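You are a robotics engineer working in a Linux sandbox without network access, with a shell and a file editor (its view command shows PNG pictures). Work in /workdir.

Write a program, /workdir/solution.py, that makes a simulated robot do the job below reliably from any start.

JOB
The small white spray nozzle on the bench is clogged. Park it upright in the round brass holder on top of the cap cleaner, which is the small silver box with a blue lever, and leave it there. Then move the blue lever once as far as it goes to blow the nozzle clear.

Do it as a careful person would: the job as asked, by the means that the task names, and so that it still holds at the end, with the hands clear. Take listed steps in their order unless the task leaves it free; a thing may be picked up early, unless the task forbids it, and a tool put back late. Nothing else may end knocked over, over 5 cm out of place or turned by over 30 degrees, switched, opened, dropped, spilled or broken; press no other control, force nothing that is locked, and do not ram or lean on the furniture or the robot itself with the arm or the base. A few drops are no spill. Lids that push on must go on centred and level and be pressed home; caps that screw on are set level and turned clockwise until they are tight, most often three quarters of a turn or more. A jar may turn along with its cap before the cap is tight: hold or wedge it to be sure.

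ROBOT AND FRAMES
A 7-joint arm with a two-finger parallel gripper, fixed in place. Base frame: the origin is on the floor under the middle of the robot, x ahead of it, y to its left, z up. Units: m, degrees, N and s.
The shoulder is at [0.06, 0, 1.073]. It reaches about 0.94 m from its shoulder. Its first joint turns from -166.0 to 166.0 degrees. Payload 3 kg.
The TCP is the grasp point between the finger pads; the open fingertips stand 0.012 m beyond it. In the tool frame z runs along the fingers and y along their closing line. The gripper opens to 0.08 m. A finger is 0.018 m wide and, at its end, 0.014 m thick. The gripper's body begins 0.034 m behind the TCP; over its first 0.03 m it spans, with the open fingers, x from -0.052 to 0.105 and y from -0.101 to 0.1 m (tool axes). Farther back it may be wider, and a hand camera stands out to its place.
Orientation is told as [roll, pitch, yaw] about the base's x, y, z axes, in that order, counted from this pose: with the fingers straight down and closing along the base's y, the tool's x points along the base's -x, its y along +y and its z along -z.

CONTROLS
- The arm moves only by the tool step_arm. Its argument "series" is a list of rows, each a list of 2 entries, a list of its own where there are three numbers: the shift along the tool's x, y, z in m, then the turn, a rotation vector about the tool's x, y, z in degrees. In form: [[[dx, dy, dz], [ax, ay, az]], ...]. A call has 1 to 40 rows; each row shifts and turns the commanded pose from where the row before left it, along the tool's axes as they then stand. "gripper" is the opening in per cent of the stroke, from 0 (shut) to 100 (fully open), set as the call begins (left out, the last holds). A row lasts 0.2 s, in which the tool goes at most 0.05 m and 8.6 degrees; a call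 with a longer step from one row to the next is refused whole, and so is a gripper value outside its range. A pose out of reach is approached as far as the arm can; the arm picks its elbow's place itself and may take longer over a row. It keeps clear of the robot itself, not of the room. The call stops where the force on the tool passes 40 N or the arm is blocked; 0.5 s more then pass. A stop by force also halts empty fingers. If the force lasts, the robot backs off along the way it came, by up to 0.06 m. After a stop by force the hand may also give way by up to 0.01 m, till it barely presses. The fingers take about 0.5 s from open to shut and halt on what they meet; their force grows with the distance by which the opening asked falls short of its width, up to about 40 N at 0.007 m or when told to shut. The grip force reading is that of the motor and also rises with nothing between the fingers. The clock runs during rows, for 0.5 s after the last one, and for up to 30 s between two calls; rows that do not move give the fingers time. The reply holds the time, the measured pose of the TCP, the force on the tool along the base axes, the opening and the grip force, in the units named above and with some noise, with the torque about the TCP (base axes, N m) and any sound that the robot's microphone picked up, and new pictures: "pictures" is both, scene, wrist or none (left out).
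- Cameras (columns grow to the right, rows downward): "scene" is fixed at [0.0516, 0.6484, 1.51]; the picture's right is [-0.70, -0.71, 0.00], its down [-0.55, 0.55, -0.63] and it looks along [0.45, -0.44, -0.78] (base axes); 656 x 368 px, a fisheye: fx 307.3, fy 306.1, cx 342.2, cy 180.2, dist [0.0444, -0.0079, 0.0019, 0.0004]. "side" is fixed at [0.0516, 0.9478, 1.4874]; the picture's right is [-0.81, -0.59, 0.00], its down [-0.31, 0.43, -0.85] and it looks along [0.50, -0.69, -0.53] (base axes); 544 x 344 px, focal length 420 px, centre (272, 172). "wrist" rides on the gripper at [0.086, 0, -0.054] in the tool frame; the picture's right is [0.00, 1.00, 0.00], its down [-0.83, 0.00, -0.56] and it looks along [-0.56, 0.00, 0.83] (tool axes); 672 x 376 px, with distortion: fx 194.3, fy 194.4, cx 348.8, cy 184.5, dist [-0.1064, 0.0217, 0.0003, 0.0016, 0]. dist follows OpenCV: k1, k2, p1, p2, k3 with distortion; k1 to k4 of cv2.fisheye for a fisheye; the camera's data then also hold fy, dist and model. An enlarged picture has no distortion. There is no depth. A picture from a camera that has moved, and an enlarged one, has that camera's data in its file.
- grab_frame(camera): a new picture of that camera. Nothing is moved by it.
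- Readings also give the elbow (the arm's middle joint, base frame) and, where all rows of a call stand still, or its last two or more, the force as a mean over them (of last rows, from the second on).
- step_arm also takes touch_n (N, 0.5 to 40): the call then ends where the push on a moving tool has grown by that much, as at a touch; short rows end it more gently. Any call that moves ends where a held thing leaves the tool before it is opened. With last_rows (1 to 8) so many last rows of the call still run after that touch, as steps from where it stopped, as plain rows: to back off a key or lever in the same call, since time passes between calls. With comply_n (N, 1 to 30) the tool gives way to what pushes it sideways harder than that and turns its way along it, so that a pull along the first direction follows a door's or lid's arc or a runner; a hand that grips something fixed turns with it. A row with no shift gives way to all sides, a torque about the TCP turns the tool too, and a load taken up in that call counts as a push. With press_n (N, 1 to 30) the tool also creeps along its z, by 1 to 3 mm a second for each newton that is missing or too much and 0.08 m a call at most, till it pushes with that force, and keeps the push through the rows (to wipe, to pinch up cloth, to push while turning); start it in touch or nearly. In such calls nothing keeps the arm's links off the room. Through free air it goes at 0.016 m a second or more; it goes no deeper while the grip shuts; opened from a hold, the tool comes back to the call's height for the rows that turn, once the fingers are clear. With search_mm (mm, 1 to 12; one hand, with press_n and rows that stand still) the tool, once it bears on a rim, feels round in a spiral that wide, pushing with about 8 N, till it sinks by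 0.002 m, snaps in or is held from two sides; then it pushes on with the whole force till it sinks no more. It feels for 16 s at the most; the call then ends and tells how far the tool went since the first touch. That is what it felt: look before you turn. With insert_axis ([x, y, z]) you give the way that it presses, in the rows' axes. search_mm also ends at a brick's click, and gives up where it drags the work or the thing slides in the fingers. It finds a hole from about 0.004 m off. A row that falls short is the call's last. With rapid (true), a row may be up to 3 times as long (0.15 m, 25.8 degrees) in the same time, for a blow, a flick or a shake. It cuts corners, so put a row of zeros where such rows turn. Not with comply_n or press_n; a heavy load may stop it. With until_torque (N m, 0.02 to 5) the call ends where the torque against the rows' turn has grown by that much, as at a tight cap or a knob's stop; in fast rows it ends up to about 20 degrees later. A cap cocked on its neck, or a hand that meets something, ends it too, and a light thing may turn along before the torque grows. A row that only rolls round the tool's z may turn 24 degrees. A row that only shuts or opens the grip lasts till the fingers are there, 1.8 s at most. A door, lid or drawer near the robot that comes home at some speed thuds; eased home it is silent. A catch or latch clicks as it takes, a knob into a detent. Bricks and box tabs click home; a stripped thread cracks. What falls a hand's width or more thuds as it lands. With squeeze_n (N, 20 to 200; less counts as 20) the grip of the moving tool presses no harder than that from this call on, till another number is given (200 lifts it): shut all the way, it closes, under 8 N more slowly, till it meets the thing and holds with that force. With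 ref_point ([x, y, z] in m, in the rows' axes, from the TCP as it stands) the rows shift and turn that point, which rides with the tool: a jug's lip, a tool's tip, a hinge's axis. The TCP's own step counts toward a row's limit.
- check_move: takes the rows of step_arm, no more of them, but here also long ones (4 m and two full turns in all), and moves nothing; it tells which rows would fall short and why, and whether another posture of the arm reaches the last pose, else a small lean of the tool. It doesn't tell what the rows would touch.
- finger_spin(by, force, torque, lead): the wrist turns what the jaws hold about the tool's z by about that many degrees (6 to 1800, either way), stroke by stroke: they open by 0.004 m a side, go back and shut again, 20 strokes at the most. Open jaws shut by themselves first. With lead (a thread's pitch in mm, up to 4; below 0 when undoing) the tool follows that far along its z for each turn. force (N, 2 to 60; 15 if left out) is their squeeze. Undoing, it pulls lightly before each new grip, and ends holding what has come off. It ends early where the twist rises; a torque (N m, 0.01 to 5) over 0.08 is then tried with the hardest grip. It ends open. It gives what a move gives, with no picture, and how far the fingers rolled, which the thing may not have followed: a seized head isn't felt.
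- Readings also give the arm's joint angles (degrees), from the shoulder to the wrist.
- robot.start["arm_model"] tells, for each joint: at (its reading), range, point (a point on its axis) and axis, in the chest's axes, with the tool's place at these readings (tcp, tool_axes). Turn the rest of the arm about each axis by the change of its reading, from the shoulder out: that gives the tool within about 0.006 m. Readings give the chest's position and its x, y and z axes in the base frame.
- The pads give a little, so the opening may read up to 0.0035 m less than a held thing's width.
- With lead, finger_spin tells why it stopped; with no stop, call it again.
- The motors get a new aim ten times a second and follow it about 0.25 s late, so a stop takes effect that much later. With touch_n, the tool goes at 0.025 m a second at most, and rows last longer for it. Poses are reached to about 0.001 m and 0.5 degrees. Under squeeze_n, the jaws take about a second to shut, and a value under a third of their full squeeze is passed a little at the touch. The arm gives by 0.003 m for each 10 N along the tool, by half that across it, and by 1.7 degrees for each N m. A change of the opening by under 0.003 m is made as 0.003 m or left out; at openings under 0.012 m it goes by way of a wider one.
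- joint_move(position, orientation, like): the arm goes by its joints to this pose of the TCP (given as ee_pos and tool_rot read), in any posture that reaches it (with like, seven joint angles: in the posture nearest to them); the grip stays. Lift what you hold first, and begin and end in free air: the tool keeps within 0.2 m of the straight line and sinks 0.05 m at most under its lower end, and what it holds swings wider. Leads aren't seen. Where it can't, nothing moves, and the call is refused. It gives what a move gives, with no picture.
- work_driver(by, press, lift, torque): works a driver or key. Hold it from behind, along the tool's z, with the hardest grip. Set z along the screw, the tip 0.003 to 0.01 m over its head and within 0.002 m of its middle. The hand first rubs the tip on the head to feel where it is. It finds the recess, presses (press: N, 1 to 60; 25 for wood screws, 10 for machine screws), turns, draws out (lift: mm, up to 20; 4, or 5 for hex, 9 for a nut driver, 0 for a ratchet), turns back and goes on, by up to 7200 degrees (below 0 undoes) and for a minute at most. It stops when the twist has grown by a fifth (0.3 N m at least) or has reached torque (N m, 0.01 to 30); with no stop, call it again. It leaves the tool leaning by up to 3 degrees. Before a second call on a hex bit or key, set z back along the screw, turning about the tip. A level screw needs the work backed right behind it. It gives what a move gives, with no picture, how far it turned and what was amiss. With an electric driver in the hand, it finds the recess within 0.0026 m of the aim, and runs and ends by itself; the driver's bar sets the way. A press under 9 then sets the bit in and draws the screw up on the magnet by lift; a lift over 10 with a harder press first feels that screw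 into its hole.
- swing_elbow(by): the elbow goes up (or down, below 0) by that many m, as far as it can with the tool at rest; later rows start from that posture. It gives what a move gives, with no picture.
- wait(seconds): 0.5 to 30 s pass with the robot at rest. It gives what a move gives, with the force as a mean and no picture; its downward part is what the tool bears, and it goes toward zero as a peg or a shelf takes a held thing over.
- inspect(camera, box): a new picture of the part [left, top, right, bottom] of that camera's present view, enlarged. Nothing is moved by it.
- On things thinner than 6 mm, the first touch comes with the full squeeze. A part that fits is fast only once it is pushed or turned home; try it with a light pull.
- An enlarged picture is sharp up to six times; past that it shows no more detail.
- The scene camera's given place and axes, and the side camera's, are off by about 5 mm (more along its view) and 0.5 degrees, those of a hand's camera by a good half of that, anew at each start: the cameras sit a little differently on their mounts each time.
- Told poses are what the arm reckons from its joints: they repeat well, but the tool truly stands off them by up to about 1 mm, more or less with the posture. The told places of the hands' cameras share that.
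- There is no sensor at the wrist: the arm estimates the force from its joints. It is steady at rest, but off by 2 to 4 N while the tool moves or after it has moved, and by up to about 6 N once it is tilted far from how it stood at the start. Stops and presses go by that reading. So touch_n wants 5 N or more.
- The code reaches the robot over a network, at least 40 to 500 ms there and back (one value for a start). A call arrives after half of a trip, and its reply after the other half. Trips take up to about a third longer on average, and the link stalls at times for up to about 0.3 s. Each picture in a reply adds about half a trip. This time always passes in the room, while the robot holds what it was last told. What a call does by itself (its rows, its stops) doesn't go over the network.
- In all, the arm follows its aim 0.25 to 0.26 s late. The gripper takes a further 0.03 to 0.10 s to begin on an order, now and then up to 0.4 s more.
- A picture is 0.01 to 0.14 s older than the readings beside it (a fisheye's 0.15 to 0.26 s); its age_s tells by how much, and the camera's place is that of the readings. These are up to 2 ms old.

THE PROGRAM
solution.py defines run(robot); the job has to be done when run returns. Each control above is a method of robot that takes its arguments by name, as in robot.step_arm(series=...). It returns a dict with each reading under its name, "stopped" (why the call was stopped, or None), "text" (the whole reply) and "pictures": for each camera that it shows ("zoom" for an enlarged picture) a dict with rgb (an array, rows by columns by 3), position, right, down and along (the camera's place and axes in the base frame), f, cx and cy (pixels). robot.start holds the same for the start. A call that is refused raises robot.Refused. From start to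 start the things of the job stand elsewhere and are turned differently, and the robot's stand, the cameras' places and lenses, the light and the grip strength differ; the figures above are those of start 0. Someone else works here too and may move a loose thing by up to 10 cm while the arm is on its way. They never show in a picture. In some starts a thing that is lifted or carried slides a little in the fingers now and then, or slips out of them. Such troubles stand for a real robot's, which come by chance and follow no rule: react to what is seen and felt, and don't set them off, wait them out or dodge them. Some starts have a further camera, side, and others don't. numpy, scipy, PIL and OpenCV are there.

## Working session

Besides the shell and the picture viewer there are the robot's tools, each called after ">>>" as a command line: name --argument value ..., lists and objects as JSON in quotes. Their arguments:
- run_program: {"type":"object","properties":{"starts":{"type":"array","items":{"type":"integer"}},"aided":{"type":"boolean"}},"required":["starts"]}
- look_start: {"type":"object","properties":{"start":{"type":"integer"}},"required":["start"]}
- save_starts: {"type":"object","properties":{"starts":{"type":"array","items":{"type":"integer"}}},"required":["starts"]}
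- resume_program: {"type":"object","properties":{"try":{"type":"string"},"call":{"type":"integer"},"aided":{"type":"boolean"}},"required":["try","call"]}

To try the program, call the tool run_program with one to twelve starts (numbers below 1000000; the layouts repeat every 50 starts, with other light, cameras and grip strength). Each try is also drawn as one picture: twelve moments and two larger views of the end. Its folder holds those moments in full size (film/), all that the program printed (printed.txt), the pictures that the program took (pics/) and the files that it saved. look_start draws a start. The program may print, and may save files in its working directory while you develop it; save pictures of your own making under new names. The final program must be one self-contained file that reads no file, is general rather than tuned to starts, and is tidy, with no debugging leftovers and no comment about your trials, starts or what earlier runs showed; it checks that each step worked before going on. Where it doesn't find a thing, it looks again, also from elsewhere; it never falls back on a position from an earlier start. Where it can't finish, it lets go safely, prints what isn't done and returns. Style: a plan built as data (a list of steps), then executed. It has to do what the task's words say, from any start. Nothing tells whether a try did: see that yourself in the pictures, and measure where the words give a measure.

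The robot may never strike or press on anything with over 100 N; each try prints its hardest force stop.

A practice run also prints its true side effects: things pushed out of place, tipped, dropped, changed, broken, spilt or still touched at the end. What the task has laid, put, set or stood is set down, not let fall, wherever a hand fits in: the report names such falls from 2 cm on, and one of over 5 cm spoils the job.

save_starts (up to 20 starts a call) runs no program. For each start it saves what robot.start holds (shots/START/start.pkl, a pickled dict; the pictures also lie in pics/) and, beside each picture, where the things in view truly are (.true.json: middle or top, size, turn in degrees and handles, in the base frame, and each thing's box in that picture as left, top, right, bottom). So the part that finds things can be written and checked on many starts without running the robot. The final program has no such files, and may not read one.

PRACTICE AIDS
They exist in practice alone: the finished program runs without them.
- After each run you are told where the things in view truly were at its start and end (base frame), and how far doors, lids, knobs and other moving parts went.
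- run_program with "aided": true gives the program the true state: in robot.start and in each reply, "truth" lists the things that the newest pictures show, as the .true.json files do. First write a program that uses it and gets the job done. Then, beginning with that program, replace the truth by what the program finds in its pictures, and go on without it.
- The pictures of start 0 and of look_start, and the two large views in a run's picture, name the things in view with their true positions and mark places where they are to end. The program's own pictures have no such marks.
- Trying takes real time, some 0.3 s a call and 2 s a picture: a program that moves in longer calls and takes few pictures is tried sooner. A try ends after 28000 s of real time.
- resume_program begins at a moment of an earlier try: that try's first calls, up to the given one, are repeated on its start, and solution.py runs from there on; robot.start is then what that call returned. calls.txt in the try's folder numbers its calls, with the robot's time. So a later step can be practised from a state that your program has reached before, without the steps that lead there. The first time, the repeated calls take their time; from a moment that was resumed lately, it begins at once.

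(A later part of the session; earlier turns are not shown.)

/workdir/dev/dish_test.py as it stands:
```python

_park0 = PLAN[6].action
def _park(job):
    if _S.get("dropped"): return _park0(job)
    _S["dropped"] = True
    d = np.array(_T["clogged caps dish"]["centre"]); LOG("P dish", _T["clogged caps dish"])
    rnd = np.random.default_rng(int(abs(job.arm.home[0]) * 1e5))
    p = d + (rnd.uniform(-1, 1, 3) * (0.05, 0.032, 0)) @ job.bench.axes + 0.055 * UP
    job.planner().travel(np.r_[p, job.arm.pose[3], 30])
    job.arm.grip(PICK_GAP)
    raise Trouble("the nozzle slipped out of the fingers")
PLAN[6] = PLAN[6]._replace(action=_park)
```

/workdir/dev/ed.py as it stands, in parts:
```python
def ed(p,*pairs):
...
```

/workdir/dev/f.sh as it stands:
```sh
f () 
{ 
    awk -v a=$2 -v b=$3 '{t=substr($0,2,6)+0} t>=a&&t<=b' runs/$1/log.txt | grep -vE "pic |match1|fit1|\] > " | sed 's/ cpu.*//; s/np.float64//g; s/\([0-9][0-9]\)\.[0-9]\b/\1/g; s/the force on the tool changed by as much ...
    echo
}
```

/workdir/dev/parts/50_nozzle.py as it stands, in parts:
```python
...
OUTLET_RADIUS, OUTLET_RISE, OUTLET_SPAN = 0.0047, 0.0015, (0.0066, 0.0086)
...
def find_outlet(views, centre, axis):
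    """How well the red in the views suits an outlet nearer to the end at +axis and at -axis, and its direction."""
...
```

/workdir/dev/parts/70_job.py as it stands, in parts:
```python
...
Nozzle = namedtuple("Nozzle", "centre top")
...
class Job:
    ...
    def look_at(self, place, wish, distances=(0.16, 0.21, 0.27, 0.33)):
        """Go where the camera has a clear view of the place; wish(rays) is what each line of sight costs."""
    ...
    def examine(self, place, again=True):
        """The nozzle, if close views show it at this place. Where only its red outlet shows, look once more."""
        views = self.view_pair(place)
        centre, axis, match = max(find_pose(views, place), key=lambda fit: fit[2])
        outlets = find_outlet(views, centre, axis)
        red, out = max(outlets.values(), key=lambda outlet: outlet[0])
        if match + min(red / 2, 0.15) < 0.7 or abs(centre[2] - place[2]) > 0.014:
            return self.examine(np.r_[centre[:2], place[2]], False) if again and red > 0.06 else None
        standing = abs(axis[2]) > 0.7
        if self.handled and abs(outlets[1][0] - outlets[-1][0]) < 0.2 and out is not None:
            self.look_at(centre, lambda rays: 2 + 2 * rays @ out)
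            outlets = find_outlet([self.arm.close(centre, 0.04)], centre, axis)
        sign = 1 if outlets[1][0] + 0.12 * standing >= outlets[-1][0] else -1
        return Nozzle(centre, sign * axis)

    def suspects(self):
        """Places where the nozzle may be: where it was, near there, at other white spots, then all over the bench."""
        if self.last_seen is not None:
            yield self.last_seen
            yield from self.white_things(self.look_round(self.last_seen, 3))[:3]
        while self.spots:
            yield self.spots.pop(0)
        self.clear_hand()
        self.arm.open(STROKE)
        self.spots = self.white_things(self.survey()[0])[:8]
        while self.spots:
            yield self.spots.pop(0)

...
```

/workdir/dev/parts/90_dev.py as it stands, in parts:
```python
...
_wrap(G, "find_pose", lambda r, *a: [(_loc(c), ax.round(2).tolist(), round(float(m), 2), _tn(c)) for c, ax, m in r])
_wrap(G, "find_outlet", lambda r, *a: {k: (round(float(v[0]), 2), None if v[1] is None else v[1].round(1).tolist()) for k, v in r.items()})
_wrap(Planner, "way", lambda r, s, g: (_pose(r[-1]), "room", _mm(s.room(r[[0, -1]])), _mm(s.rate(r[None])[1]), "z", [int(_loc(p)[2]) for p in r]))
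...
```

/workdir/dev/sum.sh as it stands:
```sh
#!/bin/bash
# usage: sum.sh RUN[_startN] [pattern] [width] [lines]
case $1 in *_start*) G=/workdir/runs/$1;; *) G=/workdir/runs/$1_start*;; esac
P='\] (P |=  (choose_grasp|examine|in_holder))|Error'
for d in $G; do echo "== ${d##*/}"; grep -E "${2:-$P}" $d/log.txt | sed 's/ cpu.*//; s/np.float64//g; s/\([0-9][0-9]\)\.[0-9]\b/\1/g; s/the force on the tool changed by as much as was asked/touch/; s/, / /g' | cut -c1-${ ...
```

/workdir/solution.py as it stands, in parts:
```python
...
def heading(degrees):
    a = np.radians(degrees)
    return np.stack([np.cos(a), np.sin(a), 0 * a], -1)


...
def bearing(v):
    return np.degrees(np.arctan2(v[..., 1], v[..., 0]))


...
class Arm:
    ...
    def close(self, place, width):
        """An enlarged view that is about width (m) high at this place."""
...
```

>>> run_program --starts '[171,188,217]' --aided true

```text
start 171: the program ran to its end; ended at 563 s after 278 calls; force stops 1, the hardest at 40 N; side effects: none; picture: runs/027_start171/film.png
truly, at the start (base frame, m): clogged nozzle middle [0.508, 0.083, 0.887], turned 105.0 degrees; cap cleaner spigot top [0.59, 0.07, 0.944], turned -180.0 degrees; cap cleaner air lever middle [0.597, 0.014, 0.977], turned to -0.0 degrees (shut 0.0, open 35.0); ink bottle cap middle [0.43, 0.29, 1.021], turned -90.0 degrees; ink bottle cap middle [0.43, 0.37, 1.021], turned -90.0 degrees; black tint pump middle [0.705, 0.525, 1.224], slid to -0.0 (shut 0.0, open 0.013); ink bottle middle [0.43, 0.29, 0.947], turned -90.0 degrees; ink bottle middle [0.43, 0.37, 0.947], turned -90.0 degrees; ink mixer cup middle [0.63, 0.31, 0.975], slid to -0.0 (shut 0.0, open 0.005); stirring stick middle [0.425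, 0.57, 0.988], turned -90.0 degrees; stirring stick middle [0.475, 0.57, 0.988], turned -90.0 degrees; ink mixer switch middle [0.541, 0.34, 0.906], turned to -0.0 degrees (shut 0.0, open 50.0); blue tint pump middle [0.705, 0.635, 1.224], slid to -0.0 (shut 0.0, open 0.013)
truly, at the end (base frame, m): clogged nozzle middle [0.59, 0.07, 0.951], turned 101.0 degrees; cap cleaner spigot top [0.59, 0.07, 0.944], turned -180.0 degrees; cap cleaner air lever middle [0.597, 0.014, 0.977], turned to -0.0 degrees (shut 0.0, open 35.0); ink bottle cap middle [0.43, 0.29, 1.021], turned -90.0 degrees; ink bottle middle [0.43, 0.29, 0.947], turned -90.0 degrees; ink bottle cap middle [0.43, 0.37, 1.021], turned -90.0 degrees; ink mixer cup middle [0.63, 0.31, 0.975], slid to -0.0 (shut 0.0, open 0.005); ink bottle middle [0.43, 0.37, 0.947], turned -90.0 degrees; clogged caps dish middle [0.45, -0.188, 0.888], turned -90.0 degrees; ink mixer switch middle [0.541, 0.34, 0.906], turned to -0.0 degrees (shut 0.0, open 50.0)
truly, parts that move: cap cleaner air lever turns from 0 (shut) to 35 (open) degrees: -0 at the start, -0 to 35 on the way, -0 at the end; black tint pump slides from 0 (shut) to 13 (open) mm: -0 at the start, -0 to -0 on the way, -0 at the end; ink mixer cup slides from 0 (shut) to 5 (open) mm: -0 at the start, -0 to -0 on the way, -0 at the end; ink mixer switch turns from 0 (shut) to 50 (open) degrees: -0 at the start, -0 to -0 on the way, -0 at the end; blue tint pump slides from 0 (shut) to 13 (open) mm: -0 at the start, -0 to -0 on the way, -0 at the end; compressor switch turns from 0 (shut) to 50 (open) degrees: -0 at the start, -0 to -0 on the way, -0 at the end; compressor drain valve turns from 0 (shut) to 90 (open) degrees: 0 at the start, 0 to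 0 on the way, 0 at the end; yellow tint pump slides from 0 (shut) to 13 (open) mm: -0 at the start, -0 to -0 on the way, -0 at the end
562.4 3 s been moved once to its stop.

start 188: the program ran to its end; ended at 342 s after 179 calls; force stops 0; side effects: none; picture: runs/027_start188/film.png
truly, at the start (base frame, m): clogged nozzle middle [0.445, 0.383, 0.887], turned 71.0 degrees; cap cleaner spigot top [0.368, 0.537, 0.944], turned -135.0 degrees; cap cleaner air lever middle [0.412, 0.503, 0.977], turned to -0.0 degrees (shut 0.0, open 35.0); compressor switch middle [0.747, 0.28, 1.059], turned to -0.0 degrees (shut 0.0, open 50.0); compressor drain valve middle [0.731, 0.236, 0.949], turned to 0.0 degrees (shut 0.0, open 90.0); red spray paint nozzle middle [0.792, -0.226, 1.068], slid to -0.0 (shut 0.0, open 0.003); clogged caps dish middle [0.444, 0.263, 0.888], turned -45.0 degrees; red spray paint middle [0.792, -0.226, 0.968], turned 135.0 degrees
truly, at the end (base frame, m): clogged nozzle middle [0.367, 0.538, 0.951], turned 122.0 degrees; cap cleaner spigot top [0.368, 0.537, 0.944], turned -135.0 degrees; cap cleaner air lever middle [0.412, 0.503, 0.977], turned to -0.0 degrees (shut 0.0, open 35.0); ink bottle cap middle [0.099, 0.58, 1.021], turned -45.0 degrees; ink bottle middle [0.099, 0.58, 0.947], turned -45.0 degrees; ink bottle cap middle [0.042, 0.636, 1.021], turned -45.0 degrees; ink mixer cup middle [0.226, 0.735, 0.975], slid to -0.0 (shut 0.0, open 0.005); ink bottle middle [0.042, 0.636, 0.947], turned -45.0 degrees; clogged caps dish middle [0.444, 0.263, 0.888], turned -45.0 degrees; ink mixer switch middle [0.142, 0.694, 0.906], turned to -0.0 degrees (shut 0.0, open 50.0)
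truly, parts that move: cap cleaner air lever turns from 0 (shut) to 35 (open) degrees: -0 at the start, -0 to 35 on the way, -0 at the end; compressor switch turns from 0 (shut) to 50 (open) degrees: -0 at the start, -0 to -0 on the way, -0 at the end; compressor drain valve turns from 0 (shut) to 90 (open) degrees: 0 at the start, 0 to 0 on the way, 0 at the end; red spray paint nozzle slides from 0 (shut) to 3 (open) mm: -0 at the start, -0 to -0 on the way, -0 at the end; ink mixer cup slides from 0 (shut) to 5 (open) mm: -0 at the start, -0 to -0 on the way, -0 at the end; ink mixer switch turns from 0 (shut) to 50 (open) degrees: -0 at the start, -0 to -0 on the way, -0 at the end; black tint pump slides from 0 (shut) to 13 (open) mm: -0 at the start, -0 to -0 on the way, -0 at the end; blue tint pump slides from 0 (shut) to 13 (open) mm: -0 at the start, -0 to -0 on the way, -0 at the end
342.1 1 s been moved once to its stop.

start 217: the program ran to its end; ended at 260 s after 146 calls; force stops 0; side effects: none; picture: runs/027_start217/film.png
truly, at the start (base frame, m): clogged nozzle middle [0.325, -0.31, 0.887], turned -11.0 degrees; cap cleaner spigot top [0.537, -0.368, 0.944], turned 135.0 degrees; cap cleaner air lever middle [0.503, -0.412, 0.977], turned to -0.0 degrees (shut 0.0, open 35.0); compressor switch middle [0.28, -0.747, 1.059], turned to -0.0 degrees (shut 0.0, open 50.0); clogged caps dish middle [0.202, -0.506, 0.888], turned -135.0 degrees; compressor drain valve middle [0.236, -0.731, 0.949], turned to 0.0 degrees (shut 0.0, open 90.0)
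truly, at the end (base frame, m): clogged nozzle middle [0.538, -0.368, 0.951], turned 172.0 degrees; cap cleaner spigot top [0.537, -0.368, 0.944], turned 135.0 degrees; cap cleaner air lever middle [0.503, -0.412, 0.977], turned to -0.0 degrees (shut 0.0, open 35.0); ink bottle cap middle [0.58, -0.099, 1.021], turned -135.0 degrees; ink bottle middle [0.58, -0.099, 0.947], turned -135.0 degrees; ink bottle cap middle [0.636, -0.042, 1.021], turned -135.0 degrees; ink mixer cup middle [0.735, -0.226, 0.975], slid to -0.0 (shut 0.0, open 0.005); ink bottle middle [0.636, -0.042, 0.947], turned -135.0 degrees; ink mixer switch middle [0.694, -0.142, 0.906], turned to -0.0 degrees (shut 0.0, open 50.0)
truly, parts that move: cap cleaner air lever turns from 0 (shut) to 35 (open) degrees: -0 at the start, -0 to 35 on the way, -0 at the end; compressor switch turns from 0 (shut) to 50 (open) degrees: -0 at the start, -0 to -0 on the way, -0 at the end; compressor drain valve turns from 0 (shut) to 90 (open) degrees: 0 at the start, 0 to 0 on the way, 0 at the end; ink mixer cup slides from 0 (shut) to 5 (open) mm: -0 at the start, -0 to -0 on the way, -0 at the end; ink mixer switch turns from 0 (shut) to 50 (open) degrees: -0 at the start, -0 to -0 on the way, -0 at the end; black tint pump slides from 0 (shut) to 13 (open) mm: -0 at the start, -0 to -0 on the way, -0 at the end; blue tint pump slides from 0 (shut) to 13 (open) mm: -0 at the start, -0 to -0 on the way, -0 at the end; yellow tint pump slides from 0 (shut) to 13 (open) mm: -0 at the start, -0 to -0 on the way, -0 at the end
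260.1 1 s been moved once to its stop.
```

```bash
cd /workdir; dev/sum.sh 027 '\] (P |! |> (drag|clear)|=  (choose_grasp|examine|in_holder))|Error|joint_move|passed|40 N' 220 40
```

```text
== 027_start171
[  79] =  examine ([-14 -78 11] ([-12 -81 7.5] [0.0 -0.0 1.0]))
[  79] =  choose_grasp (([-12 -81 20] 70 35) 0 'gap' 26 'room' 29 0.01)
[ 102] P dish {'name': 'clogged caps dish' 'centre': [0.45 -0.188 0.888] 'size': [0.13 0.09 0.016] 'yaw': -90 'tilt': 0 'foot_top_z': [0.88 0.896]}
[ 110] P  Could not park the nozzle in the holder: the nozzle slipped out of the fingers.
[ 123] =  examine ([219 -162 7.5] None)
[ 152] =  examine ([199 -134 11] ([204 -133 12] [0.0 -0.0 1.0]))
[ 152] =  choose_grasp (([207 -133 24] 0 40) 0 'gap' 26 'room' 8.5 0.64)
[ 187] =  choose_grasp (([207 -133 24] 0 35) 0 'gap' 26 'room' 8.9 0.61)
[ 224] !  park the nozzle slipped out of the fingers
[ 224] P  Could not park the nozzle in the holder: the nozzle slipped out of the fingers.
[ 238] =  examine ([-28 -67 7.5] None)
[ 266] =  examine ([5.7 -76 11] ([-0.2 -74 6.9] [-0.32 0.95 -0.01]))
[ 266] =  choose_grasp (([-26 -82 13] 101 0) 2 'gap' 80 'room' 3.5 2.09)
[ 302] =  choose_grasp (([-26 -82 13] 101 0) 2 'gap' 80 'room' 3.5 2.09)
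[ 334] !  take the hand met something on its way down
[ 334] !  present_nozzle the hand met something on its way down
[ 334] P  Could not stand the nozzle where it can be taken: the hand met something on its way down.
[ 348] =  examine ([-0.2 -74 6.9] ([-0.1 -74 6.7] [-0.33 0.94 0.05]))
[ 348] =  choose_grasp (([0.6 -77 14] 282 -10) 2 'gap' 26 'room' -1.8 4.06)
[ 348] > drag
[ 388] =  examine ([0.0 -93 6.7] ([-0.5 -101 7.2] [-0.32 0.95 0.01]))
[ 388] =  choose_grasp (([-0.5 -101 15] 289 -10) 2 'gap' 26 'room' 25 0.73)
[ 413]    call 202 17 {'touch_n': 6} [0.4394 0.0811 0.8945] [0.0 18 40] F [-2.3 0.8 -1.4] gap 0.0142 [-38 -0.9 53 146 -9.1 50 -18] stopped in row 15: the force on the tool passed its limit at 40 N (the readings are from 
[ 426] =  examine ([-11 -147 4.1] ([-9.0 -151 7.1] [-0.66 0.75 0.02]))
[ 426] =  choose_grasp (([-11 -153 16] 41 47) 1 'gap' 26 'room' 31 0.46)
[ 472] =  examine ([-17 -174 9.6] ([-17 -174 7.8] [0.0 -0.0 1.0]))
[ 472] =  choose_grasp (([-17 -174 20] 40 35) 0 'gap' 26 'room' 48 0.02)
[ 508] =  in_holder ([-0.3 0.9 72] 'err[-1.0 0.9 2.0]t0')
[ 556] =  in_holder ([-0.4 1.2 72] 'err[-0.7 0.9 2.0]t0')
[ 556] > clear_hand
[ 562] P  The nozzle stands in the holder and the lever has been moved once to its stop.
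== 027_start188
[  53]    swing joint_move None [0.2829 0.5779 1.2032] [0.2 19 -134] [53 -0.5 17 105 -10 57 -150] 
[  88] =  examine ([164 -52 11] ([164 -52 7.6] [-0.0 -0.0 1.0]))
[  88] =  choose_grasp (([164 -52 20] 60 40) 0 'gap' 26 'room' 18 0.09)
[ 107] P dish {'name': 'clogged caps dish' 'centre': [0.444 0.263 0.888] 'size': [0.13 0.09 0.016] 'yaw': -45 'tilt': 0 'foot_top_z': [0.88 0.896]}
[ 114] P  Could not park the nozzle in the holder: the nozzle slipped out of the fingers.
[ 136] =  examine ([284 -159 7.5] ([278 -156 10] [1.0 0.09 -0.01]))
[ 136] =  choose_grasp (([279 -153 17] 58 0) 2 'gap' 26 'room' 8.6 1.31)
[ 160] =  choose_grasp (([279 -153 17] 58 0) 2 'gap' 26 'room' 9.0 1.29)
[ 209] =  examine ([89 -149 6.8] ([88 -149 6.9] [0.51 -0.86 -0.03]))
[ 209] =  choose_grasp (([91 -150 16] 166 40) 1 'gap' 26 'room' 17 0.66)
[ 262] =  examine ([94 -145 9.2] ([94 -147 6.9] [0.0 -0.0 1.0]))
[ 262] =  choose_grasp (([94 -147 19] 45 35) 0 'gap' 26 'room' 49 0.02)
[ 290] =  in_holder ([-0.5 -0.3 72] 'err[-1.0 -0.2 2.1]t0')
[ 337] =  in_holder ([-0.6 -0.0 72] 'err[-0.8 0.1 2.1]t0')
[ 337] > clear_hand
[ 342] P  The nozzle stands in the holder and the lever has been moved once to its stop.
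== 027_start217
[  68] =  examine ([112 -189 11] ([111 -190 7.2] [-0.0 -0.0 1.0]))
[  68] =  choose_grasp (([111 -190 20] 46 35) 0 'gap' 26 'room' 67 0.02)
[  85] P dish {'name': 'clogged caps dish' 'centre': [0.202 -0.506 0.888] 'size': [0.13 0.09 0.016] 'yaw': -135 'tilt': 0 'foot_top_z': [0.88 0.896]}
[  91] P  Could not park the nozzle in the holder: the nozzle slipped out of the fingers.
[ 101] =  examine ([290 -111 7.5] None)
[ 126] =  examine ([205 -143 11] ([204 -142 6.4] [0.33 0.94 -0.02]))
[ 126] =  choose_grasp (([201 -143 15] 26 47) 1 'gap' 26 'room' 29 0.49)
[ 172] =  examine ([162 -115 9.1] ([166 -113 7.1] [-0.0 -0.0 1.0]))
[ 172] =  choose_grasp (([166 -113 19] 46 35) 0 'gap' 26 'room' 36 0.02)
[ 206] =  in_holder ([-0.1 0.3 72] 'err[-1.3 -0.9 2.6]t0')
[ 255] =  in_holder ([-0.4 0.1 72] 'err[-1.2 -0.5 2.6]t0')
[ 255] > clear_hand
[ 260] P  The nozzle stands in the holder and the lever has been moved once to its stop.
```

```bash
cd /workdir; . dev/f.sh; f 027_start171 195 228; f 027_start171 322 336; f 027_start171 396 418; grep "call 202" runs/027_start171/log.txt
```

```text
[ 201]    call 101 7 {'gripper': 32} [0.5403 -0.183 1.1113] [0.0 0.1 149] F [-1.5 1.1 0.5] gap 0.0254 [2.7 -8.1 -22 121 -3.4 66 -168] 
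[ 201] =  way (([207 -133 36] 0 35) 'room' [34 36] [34] 'z' [230 230 230 138 62 36 36])
[ 205]    call 103 12 {} [0.4542 -0.1372 0.9176] [0.0 35 90] F [-1.7 -0.3 1.9] gap 0.0254 [-11 -5.5 0.6 152 -58 41 -53] 
[ 205] =  check_place ([0.4 -0.7 -0.1] 'err[-0.5 -0.5 1.3]t180')
[ 207]    call 105 3 {} [0.4543 -0.1372 0.9166] [0.0 35 90] F [-1.5 -0.1 1.6] gap 0.0254 [-11 -5.3 0.6 152 -58 41 -53] 
[ 208]    call 106 3 {} [0.4542 -0.1372 0.9177] [0.0 35 90] F [-2.1 0.1 1.0] gap 0.0254 [-11 -5.5 0.6 152 -57 41 -53] 
[ 210]    call 107 3 {} [0.4545 -0.138 0.9166] [0.0 35 90] F [-1.6 0.0 2.3] gap 0.0254 [-11 -5.2 0.5 152 -58 41 -53] 
[ 212]    call 108 8 {'touch_n': 7} [0.4546 -0.1373 0.9052] [0.2 34 90] F [-2.9 0.5 0.9] gap 0.0254 [-11 -3.3 0.4 152 -59 40 -51] 
[ 214]    call 109 7 {'gripper': 0.0 'squeeze_n': 30} [0.4546 -0.1373 0.9052] [0.2 34 90] F [-2.9 0.5 0.9] gap 0.0135 [-11 -3.4 0.4 152 -59 40 -51] 
[ 216]    call 110 6 {} [0.4549 -0.1371 0.9176] [0.2 34 90] F [-2.7 1.5 -0.3] gap 0.0135 [-11 -5.4 0.4 152 -57 41 -53] 
[ 216] =  check_load ([-9.7 0.4 9.5] 'err[-0.6 -0.5 0.3]t180')
[ 216] =  way (([1.8 3.2 97] 46 35) 'room' [2.3 11] [3.3] 'z' [37 55 41 37 67 103 97])
[ 220]    call 113 7 {'touch_n': 9} [0.4637 -0.1333 0.936] [-0.5 23 86] F [-3.0 1.4 -0.4] gap 0.0135 [-10 -8.1 -2.7 151 -39 38 -68] 
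[ 224]    call 114 25 {} [0.5212 0.0997 0.9577] [0.5 40 131] F [-2.6 0.5 1.9] gap 0.0 [3.8 -4.7 16 146 -62 41 -61] stopped in row 19: the held thing left the tool; the commanded pose is now the measur
[ 224] !  park the nozzle slipped out of the fingers
[ 224] P  Could not park the nozzle in the holder: the nozzle slipped out of the fingers.
[ 226]    call 115 7 {'gripper': 0.0 'squeeze_n': 30} [0.5212 0.0996 0.9577] [0.4 40 131] F [-3.0 1.7 2.6] gap 0.0 [3.8 -4.7 16 146 -63 41 -60] 

[ 325]    call 160 21 {} [0.5052 0.0965 0.905] [0.0 0.0 -169] F [-2.1 1.7 -0.4] gap 0.0795 [11 0.9 1.0 145 -0.1 33 -178] 
[ 325] =  check_place ([0.0 0.0 0.0] 'err[-1.0 1.0 0.2]t90')
[ 327]    call 161 3 {} [0.5051 0.0964 0.906] [0.0 0.0 -169] F [-2.1 1.6 -0.7] gap 0.0795 [11 0.8 1.0 145 -0.1 33 -178] 
[ 328]    call 162 3 {} [0.5061 0.0965 0.9062] [0.0 0.0 -169] F [-1.6 0.6 0.1] gap 0.0795 [11 0.9 1.0 145 -0.1 33 -178] 
[ 329]    call 163 3 {} [0.5056 0.0975 0.9061] [0.0 0.0 -169] F [-1.2 0.6 0.1] gap 0.0795 [11 0.9 1.1 145 -0.1 33 -178] 
[ 331]    call 164 9 {'touch_n': 7} [0.5059 0.0968 0.8981] [0.1 0.0 -169] F [-0.3 1.1 1.1] gap 0.0795 [11 2.1 1.1 145 -0.2 32 -178] stopped in row 6: touch
[ 334]    call 165 12 {} [0.4954 0.1023 0.9153] [0.0 0.0 -169] F [-0.6 1.3 0.5] gap 0.0795 [11 -1.7 1.6 147 0.0 34 -177] 
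[ 334] !  take the hand met something on its way down
[ 334] !  present_nozzle the hand met something on its way down
[ 334] P  Could not stand the nozzle where it can be taken: the hand met something on its way down.
[ 334] =  way (([-10 -114 73] 75 35) 'room' [17 41] [17] 'z' [34 34 34 54 73 73 73])

[ 396]    call 193 3 {} [0.4863 0.0712 0.9072] [-0.1 -10 18] F [-2.0 0.5 0.6] gap 0.0261 [-34 -6.8 46 156 17 19 -22] 
[ 397]    call 194 3 {} [0.4863 0.0712 0.9072] [-0.1 -10 18] F [-1.9 0.5 0.6] gap 0.0261 [-34 -6.8 46 156 17 19 -22] 
[ 398]    call 195 3 {} [0.4859 0.072 0.9083] [0.2 -9.7 18] F [-0.6 1.0 0.8] gap 0.0261 [-34 -7.0 46 155 18 20 -23] 
[ 401]    call 196 9 {'touch_n': 7} [0.4864 0.0715 0.8949] [0.2 -9.7 18] F [-1.2 1.4 1.1] gap 0.0261 [-35 -3.8 47 156 14 17 -20] 
[ 403]    call 197 7 {'gripper': 0.0 'squeeze_n': 30} [0.4864 0.0714 0.8949] [0.2 -10 18] F [-1.2 0.9 0.4] gap 0.0142 [-35 -3.8 46 156 14 16 -20] 
[ 405]    call 198 6 {} [0.4862 0.0714 0.907] [-0.3 -10 18] F [-0.7 0.3 1.1] gap 0.0142 [-34 -6.7 46 156 17 19 -22] 
[ 405] =  check_load ([-5.5 0.1 8.9] 'err[5.8 2.7 0.3]t90')
[ 405] =  way (([-10 -150 28] 310 18) 'room' [31 24] [24] 'z' [26 43 54 44 38 38 28])
[ 410]    call 201 10 {} [0.4382 0.0806 0.9099] [0.0 18 40] F [-1.3 -0.3 0.2] gap 0.0142 [-38 -4.6 53 146 -5.2 53 -21] 
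[ 413]    call 202 17 {'touch_n': 6} [0.4394 0.0811 0.8945] [0.0 18 40] F [-2.3 0.8 -1.4] gap 0.0142 [-38 -0.9 53 146 -9.1 50 -18] stopped in row 15: the force on the tool passed its limit at 40 N (th
[ 416]    call 203 7 {'gripper': 32} [0.4385 0.0806 0.8946] [0.0 18 40] F [-1.8 0.2 -0.9] gap 0.0261 [-38 -1.1 53 146 -8.9 50 -18] 

[ 413.6]    call 202 17 {'touch_n': 6} [0.4394, 0.0811, 0.8945] [0.0, 18.3, 40.2] F [-2.3, 0.8, -1.4] gap 0.0142 [-38.4, -0.9, 53.2, 146.6, -9.1, 50.9, -18.6] stopped in row 15: the force on the tool passed its limit at 40 N (the readings are from after the stop); the commanded pose is now the measured one
```

```bash
cd /workdir; grep -E "find_pose|find_outlet|check_place|check_load|match1|fit1|pic " runs/027_start171/log.txt | awk '{t=substr($0,2,6)+0} (t>=135&&t<=155)||(t>=380&&t<=406)' | sed 's/ cpu.*//; s/np.float64//g' | cut -c1-220; cat dev/parts/50_nozzle.py
```

```text
[ 135.4]    pic 27 grab_frame
[ 139.9]    pic 28 grab_frame
[ 148.5]    pic 29 inspect
[ 152.4]    pic 30 inspect
[ 152.4] =  find_pose [([204.7, -133.4, 12.0], [0.0, -0.0, 1.0], 0.71, 'err[-0.9, 0.3, 1.4]t180'), ([204.6, -133.4, 12.0], [-0.12, 0.99, -0.01], 0.58, 'err[-0.9, 0.3, 1.4]t180')]
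[ 152.4] =  find_outlet {1: (0.0, None), -1: (0.0, None)}
[ 383.6]    pic 54 inspect
[ 388.9]    pic 55 inspect
[ 388.9] =  find_pose [([0.1, -101.4, 6.8], [-0.0, 0.0, 1.0], 0.56, 'err[-0.3, -0.3, 0.1]t90'), ([-0.5, -101.8, 7.2], [-0.32, 0.95, 0.01], 0.85, 'err[-0.7, 0.3, 0.5]t90')]
[ 388.9] =  find_outlet {1: (0.82, [0.1, 0.0, 1.0]), -1: (0.41, [0.1, 0.0, 1.0])}
[ 394.4] > check_place
[ 394.4]    pic 56 inspect
[ 394.4]    match1 0.7
[ 394.4]    fit1 [-0.37  0.93  0.03] 0.88
[ 394.4] =  check_place ([-0.1, 0.2, -0.6], 'err[-0.8, 0.6, -0.0]t90')
[ 405.9] > check_load
[ 405.9]    pic 57 inspect
[ 405.9]    match1 0.68
[ 405.9]    fit1 [-0.37  0.93  0.05] 0.74
[ 405.9] =  check_load ([-5.5, 0.1, 8.9], 'err[5.8, 2.7, 0.3]t90')


# ---------------------------------------------------------------- the nozzle
# A short white prism. The red outlet on its side sits nearer to the top than to the foot.

NOZZLE_RADIUS, NOZZLE_HALF = 0.0072, 0.0075
OUTLET_RADIUS, OUTLET_RISE, OUTLET_SPAN = 0.0047, 0.0015, (0.0066, 0.0086)


def nozzle_parts(centre, axis, view):
    """The nozzle's body and the end face that is turned to the view."""
    rim = ring(np.zeros(3), axis, 1.0)
    near = axis * np.sign((view.eye - centre) @ axis + 1e-9)
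    face = rim * (NOZZLE_RADIUS - 0.0011) + near * NOZZLE_HALF
    shoulder = rim * NOZZLE_RADIUS + near * (NOZZLE_HALF - 0.0011)
    return [(centre + np.vstack([face, shoulder, -shoulder, -face]), None, 56), (centre + face, None, 28)]


def white_spots(views, level):
    """Places on this level at which wide views show a small white thing, and a score that grows with red beside it."""
    images = [view.without_hand(view.logs(0.6)) for view in views]
    places = np.vstack([view.on_level(blobs(np.nan_to_num(image[..., 2], nan=6.0), (2, 3, 4.5), 150), level)
                        for view, image in zip(views, images)])
    rings = [ring(np.zeros(3), UP, *size) for size in ((0.003, 4), (0.0075, 16), (0.011, 8), (0.0165, 12))]
    scores, outlets = [], []
    for view, image in zip(views, images):
        core, side, near, far = (sample(image, view.project(places[:, None] + probes)) for probes in rings)
        core = core.mean(1)
        step = np.clip(core[:, 2] - np.sort(far[..., 2], 1)[:, -3], 0, 0.45)
        white = np.clip(1.6 - np.abs([core @ YELLOW - 0.07, core @ RED]) / 0.25, 0, 1).prod(0)
        on_wood = np.clip(np.median(near @ YELLOW, 1) / 0.2, 0.4, 1)
        bright = np.clip((core @ BRIGHT - np.nanmedian(far @ BRIGHT) + 0.5) / 0.5, 0, 1)
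        scores.append(np.nan_to_num(step * white * on_wood * bright))
        outlets.append(np.nan_to_num(np.clip(((side @ RUDDY).max(1) - (far @ RUDDY).max(1)) / 0.25, 0, 1)))
    scores = np.average(np.sort(scores, 0)[::-1][:4], 0, (3, 3, 1, 1)[:len(views)])
    scores *= 1 + np.sort(outlets, 0)[-2:].sum(0)
    spots = []
    for i in np.argsort(-scores)[:400]:
        if scores[i] > 0.05 and all(np.linalg.norm(places[i] - place) > 0.018 for place, _ in spots):
            spots.append((places[i], scores[i]))
    return spots


def match_nozzle(view, centre, axes, span):
    """For each axis, how well the edges in a close view suit a nozzle within span of centre, and at which pixel."""
    scale = view.scale(centre)
    logs = view.logs(max(0.7, 0.00015 * scale))
    gap, results = max(1.2, 0.0003 * scale), []
    for axis in axes:
        edges = [outline(view.project(corners), count)[:2] for corners, _, count in nozzle_parts(centre, axis, view)]
        points, normals = (np.vstack(part) for part in zip(*edges))
        tangents = normals[:, ::-1] * (1, -1)

        def score(shifts):
            at = points + shifts[:, None]
            across = sample(logs, at + gap * normals) - sample(logs, at - gap * normals)
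            along = sample(logs, at + gap * tangents) - sample(logs, at - gap * tangents)
            step = np.maximum(np.abs(across).max(-1) - np.abs(along).max(-1), 0)
            return (step / (step + 0.05)).mean(1)

        count = 2 * int(span / 0.0005) + 1
        shift, _ = search_grid(score, (0, 0), (span * scale,) * 2, (count, count), 1)
        shift, best = search_grid(score, shift, (0.0004 * scale,) * 2, (5, 5), 1)
        results.append((best, view.project(centre) + shift))
    return results


def meeting_point(views, pixels, guess, trust):
    """Where the rays through these pixels meet; trust weighs the guess against them."""
    lhs, rhs = trust * np.eye(3), trust * guess
    for view, pixel in zip(views, pixels):
        ray = unit(view.rays(pixel)[0])
        across = np.eye(3) - np.outer(ray, ray)
        lhs, rhs = lhs + across, rhs + across @ view.eye
    return np.linalg.solve(lhs, rhs)


def fit_nozzle(views, centre, axis, leeway):
    """The nozzle's middle and axis, refined; leeway is for x, y, z (m) and for heading and slope (degrees)."""
    side = unit(np.cross(UP, axis) + 1e-6 * views[0].tool[:, 1])

    def pose(values):
        return values[:3], Rotation.from_rotvec(values[3] * UP + values[4] * side, degrees=True).apply(axis)

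    values, shares = fit_outlines(views, lambda values, view: nozzle_parts(*pose(values), view),
                                  [*centre, 0, 0], leeway, (0.001, 0.0006, 0.0006), faint=0.05)
    return (*pose(values), float(np.mean(np.array(shares) @ (0.67, 0.33))))


def find_pose(views, place):
    """The nozzle near this place in a view from above and one from a side: its middle, its axis (either way) and
    how well it fits, standing and lying."""
    axes = [UP, *heading(np.arange(0, 180, 12))]
    from_above = match_nozzle(views[0], place, axes, 0.019)
    place = views[0].on_level(max(from_above, key=lambda match: match[0])[1], place[2])[0]
    matches = [from_above, match_nozzle(views[1], place, axes, 0.007)]
    totals = np.mean([[best for best, _ in match] for match in matches], 0)
    fits = []
    for i in (0, 1 + int(np.argmax(totals[1:]))):
        centre = meeting_point(views, [match[i][1] for match in matches], place, 0.002)
        centre, axis, share = fit_nozzle(views, centre, axes[i], (0.003, 0.003, 0.003, 10, 3 if i else 0.01))
        fits.append((centre, axis, (share + totals[i]) / 2))
    return fits


def find_outlet(views, centre, axis):
    """How well the red in the views suits an outlet nearer to the end at +axis and at -axis, and its direction."""
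    reds = [view.logs(0.8) @ RED for view in views]
    best = {1: (0.0, None), -1: (0.0, None)}
    for sign in best:
        for out in ring(np.zeros(3), axis, 1.0, 72):
            both = either = 0
            for view, red in zip(views, reds):
                half = int(0.014 * view.scale(centre))
                corner = np.round(view.project(centre)).astype(int) - half
                seen = cv2.getRectSubPix(red.astype(np.float32), (2 * half + 1,) * 2, tuple(corner + float(half))) > 0.8
                mask = np.zeros(seen.shape, np.uint8)
                disc = np.vstack([ring(centre + sign * OUTLET_RISE * axis + r * out, out, OUTLET_RADIUS, 12)
                                  for r in OUTLET_SPAN])
                layers = [(nozzle_parts(centre, axis, view)[0][0], 0), (disc, 1)]
                for corners, value in layers[::1 if unit(view.eye - centre) @ out > 0 else -1]:
                    hull = cv2.convexHull(((view.project(corners) - corner) * 8).astype(np.int32))
                    cv2.fillConvexPoly(mask, hull, value, shift=3)
                both += np.sum(seen & (mask > 0))
                either += np.sum(seen | (mask > 0)) + (0.002 * view.scale(centre)) ** 2
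            if both / either > best[sign][0]:
                best[sign] = (both / either, out)
    return best


def standing_in_cup(view, seat):
    """The nozzle's middle, if a view from above shows its round end within the holder's brass ring, else None."""
    rim, _ = fit_cup(view, seat + (CUP_RIM - SEAT - NOZZLE_HALF) * UP)
    logs, scale = view.logs(0.8), view.scale(seat)
    pixels = lattice(range(view.size[1]), range(view.size[0]))[:, ::-1].reshape(*logs.shape[:2], 2)
    within = np.linalg.norm(pixels - view.project(rim), axis=-1) < (CUP_RADIUS - 0.0015) * scale
    white = ndimage.binary_opening(within & (logs @ YELLOW < 0.35) & (logs @ RED < 0.4), iterations=int(0.001 * scale))
    if not white.any():
        return None
    centre = view.on_level(pixels[white].mean(0), seat[2] + NOZZLE_HALF)[0] - NOZZLE_HALF * UP
    round_end = np.zeros(white.shape, np.uint8)
    corners = view.project(nozzle_parts(centre, UP, view)[0][0])
    cv2.fillConvexPoly(round_end, cv2.convexHull(corners.round().astype(np.int32)), 1)
    overlap = np.sum(white & (round_end > 0)) / np.sum(white | (round_end > 0))
    return centre if overlap > 0.84 and np.linalg.norm((centre - rim)[:2]) < 0.0042 else None
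```

```bash
cd /workdir/dev; python3 - <<'E'
from ed import ed
ed('70_job.py',
("        outlets = find_outlet(views, centre, axis)\n        red, out = max","    def suspects"),
'''        outlets = find_outlet(views, centre, axis)
        red = max(outlet.match for outlet in outlets)
        if match + min(red / 2, 0.15) < 0.7 or abs(centre[2] - place[2]) > 0.014:
            return self.examine(np.r_[centre[:2], place[2]], False) if again and red > 0.06 else None
        return Nozzle(centre, self.top_end(centre, axis, outlets, views[-1]))

    def top_end(self, centre, axis, outlets, view):
        """The way along its axis in which the nozzle's top points. Where it may have tumbled and the outlet leaves
        doubt, look straight at the outlet, or at the side that has not been seen."""
        for _ in range(2):
            if self.handled and abs(outlets[0].match - outlets[1].match) < 0.2:
                best = max(outlets, key=lambda outlet: outlet.match)
                side = best.out if best.match > 0.03 else heading(bearing(centre - view.eye))
                self.look_at(centre, lambda rays: 2 + 2 * rays @ side)
                view = self.arm.close(centre, 0.04)
                outlets = find_outlet([view], centre, axis)
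        return axis if outlets[0].match + 0.12 * (axis[2] > 0.7) >= outlets[1].match else -axis

''')
ed('50_nozzle.py',
"OUTLET_RADIUS, OUTLET_RISE, OUTLET_SPAN = 0.0047, 0.0015, (0.0066, 0.0086)\n",
"OUTLET_RADIUS, OUTLET_RISE, OUTLET_SPAN = 0.0047, 0.0015, (0.0066, 0.0086)\n\nOutlet = namedtuple(\"Outlet\", \"match out\")\n",
"""    best = {1: (0.0, None), -1: (0.0, None)}
    for sign in best:
""","""    best = [Outlet(0.0, None)] * 2
    for end, sign in enumerate((1, -1)):
""",
"""            if both / either > best[sign][0]:
                best[sign] = (both / either, out)
""","""            if both / either > best[end].match:
                best[end] = Outlet(both / either, out)
""")
ed('90_dev.py',"for k, v in r.items()})","for k, v in zip((1, -1), r)})")
E
./build.sh; cat dish_test.py >> ../solution.py; grep -h "find_outlet" ../runs/02[2-7]*/log.txt | sed 's/ cpu.*//; s/\[[^]]*\]//g' | awk '{print $4,$7}' | tr -d '(,' | awk '{a=$1+0;b=$2+0; m=a>b?a:b; d=a-b; if(d<0)d=-d; h[int(m*10)" "(d<0.2)]++} END{for(k in h)print k,h[k]}' | sort -n | tr '\n' ';'
```

```text
1697 /workdir/solution.py
0 1 498;1 1 65;2 1 32;3 1 15;4 0 2;4 1 25;5 0 6;5 1 18;6 0 13;6 1 17;7 0 49;7 1 5;8 0 9;
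```

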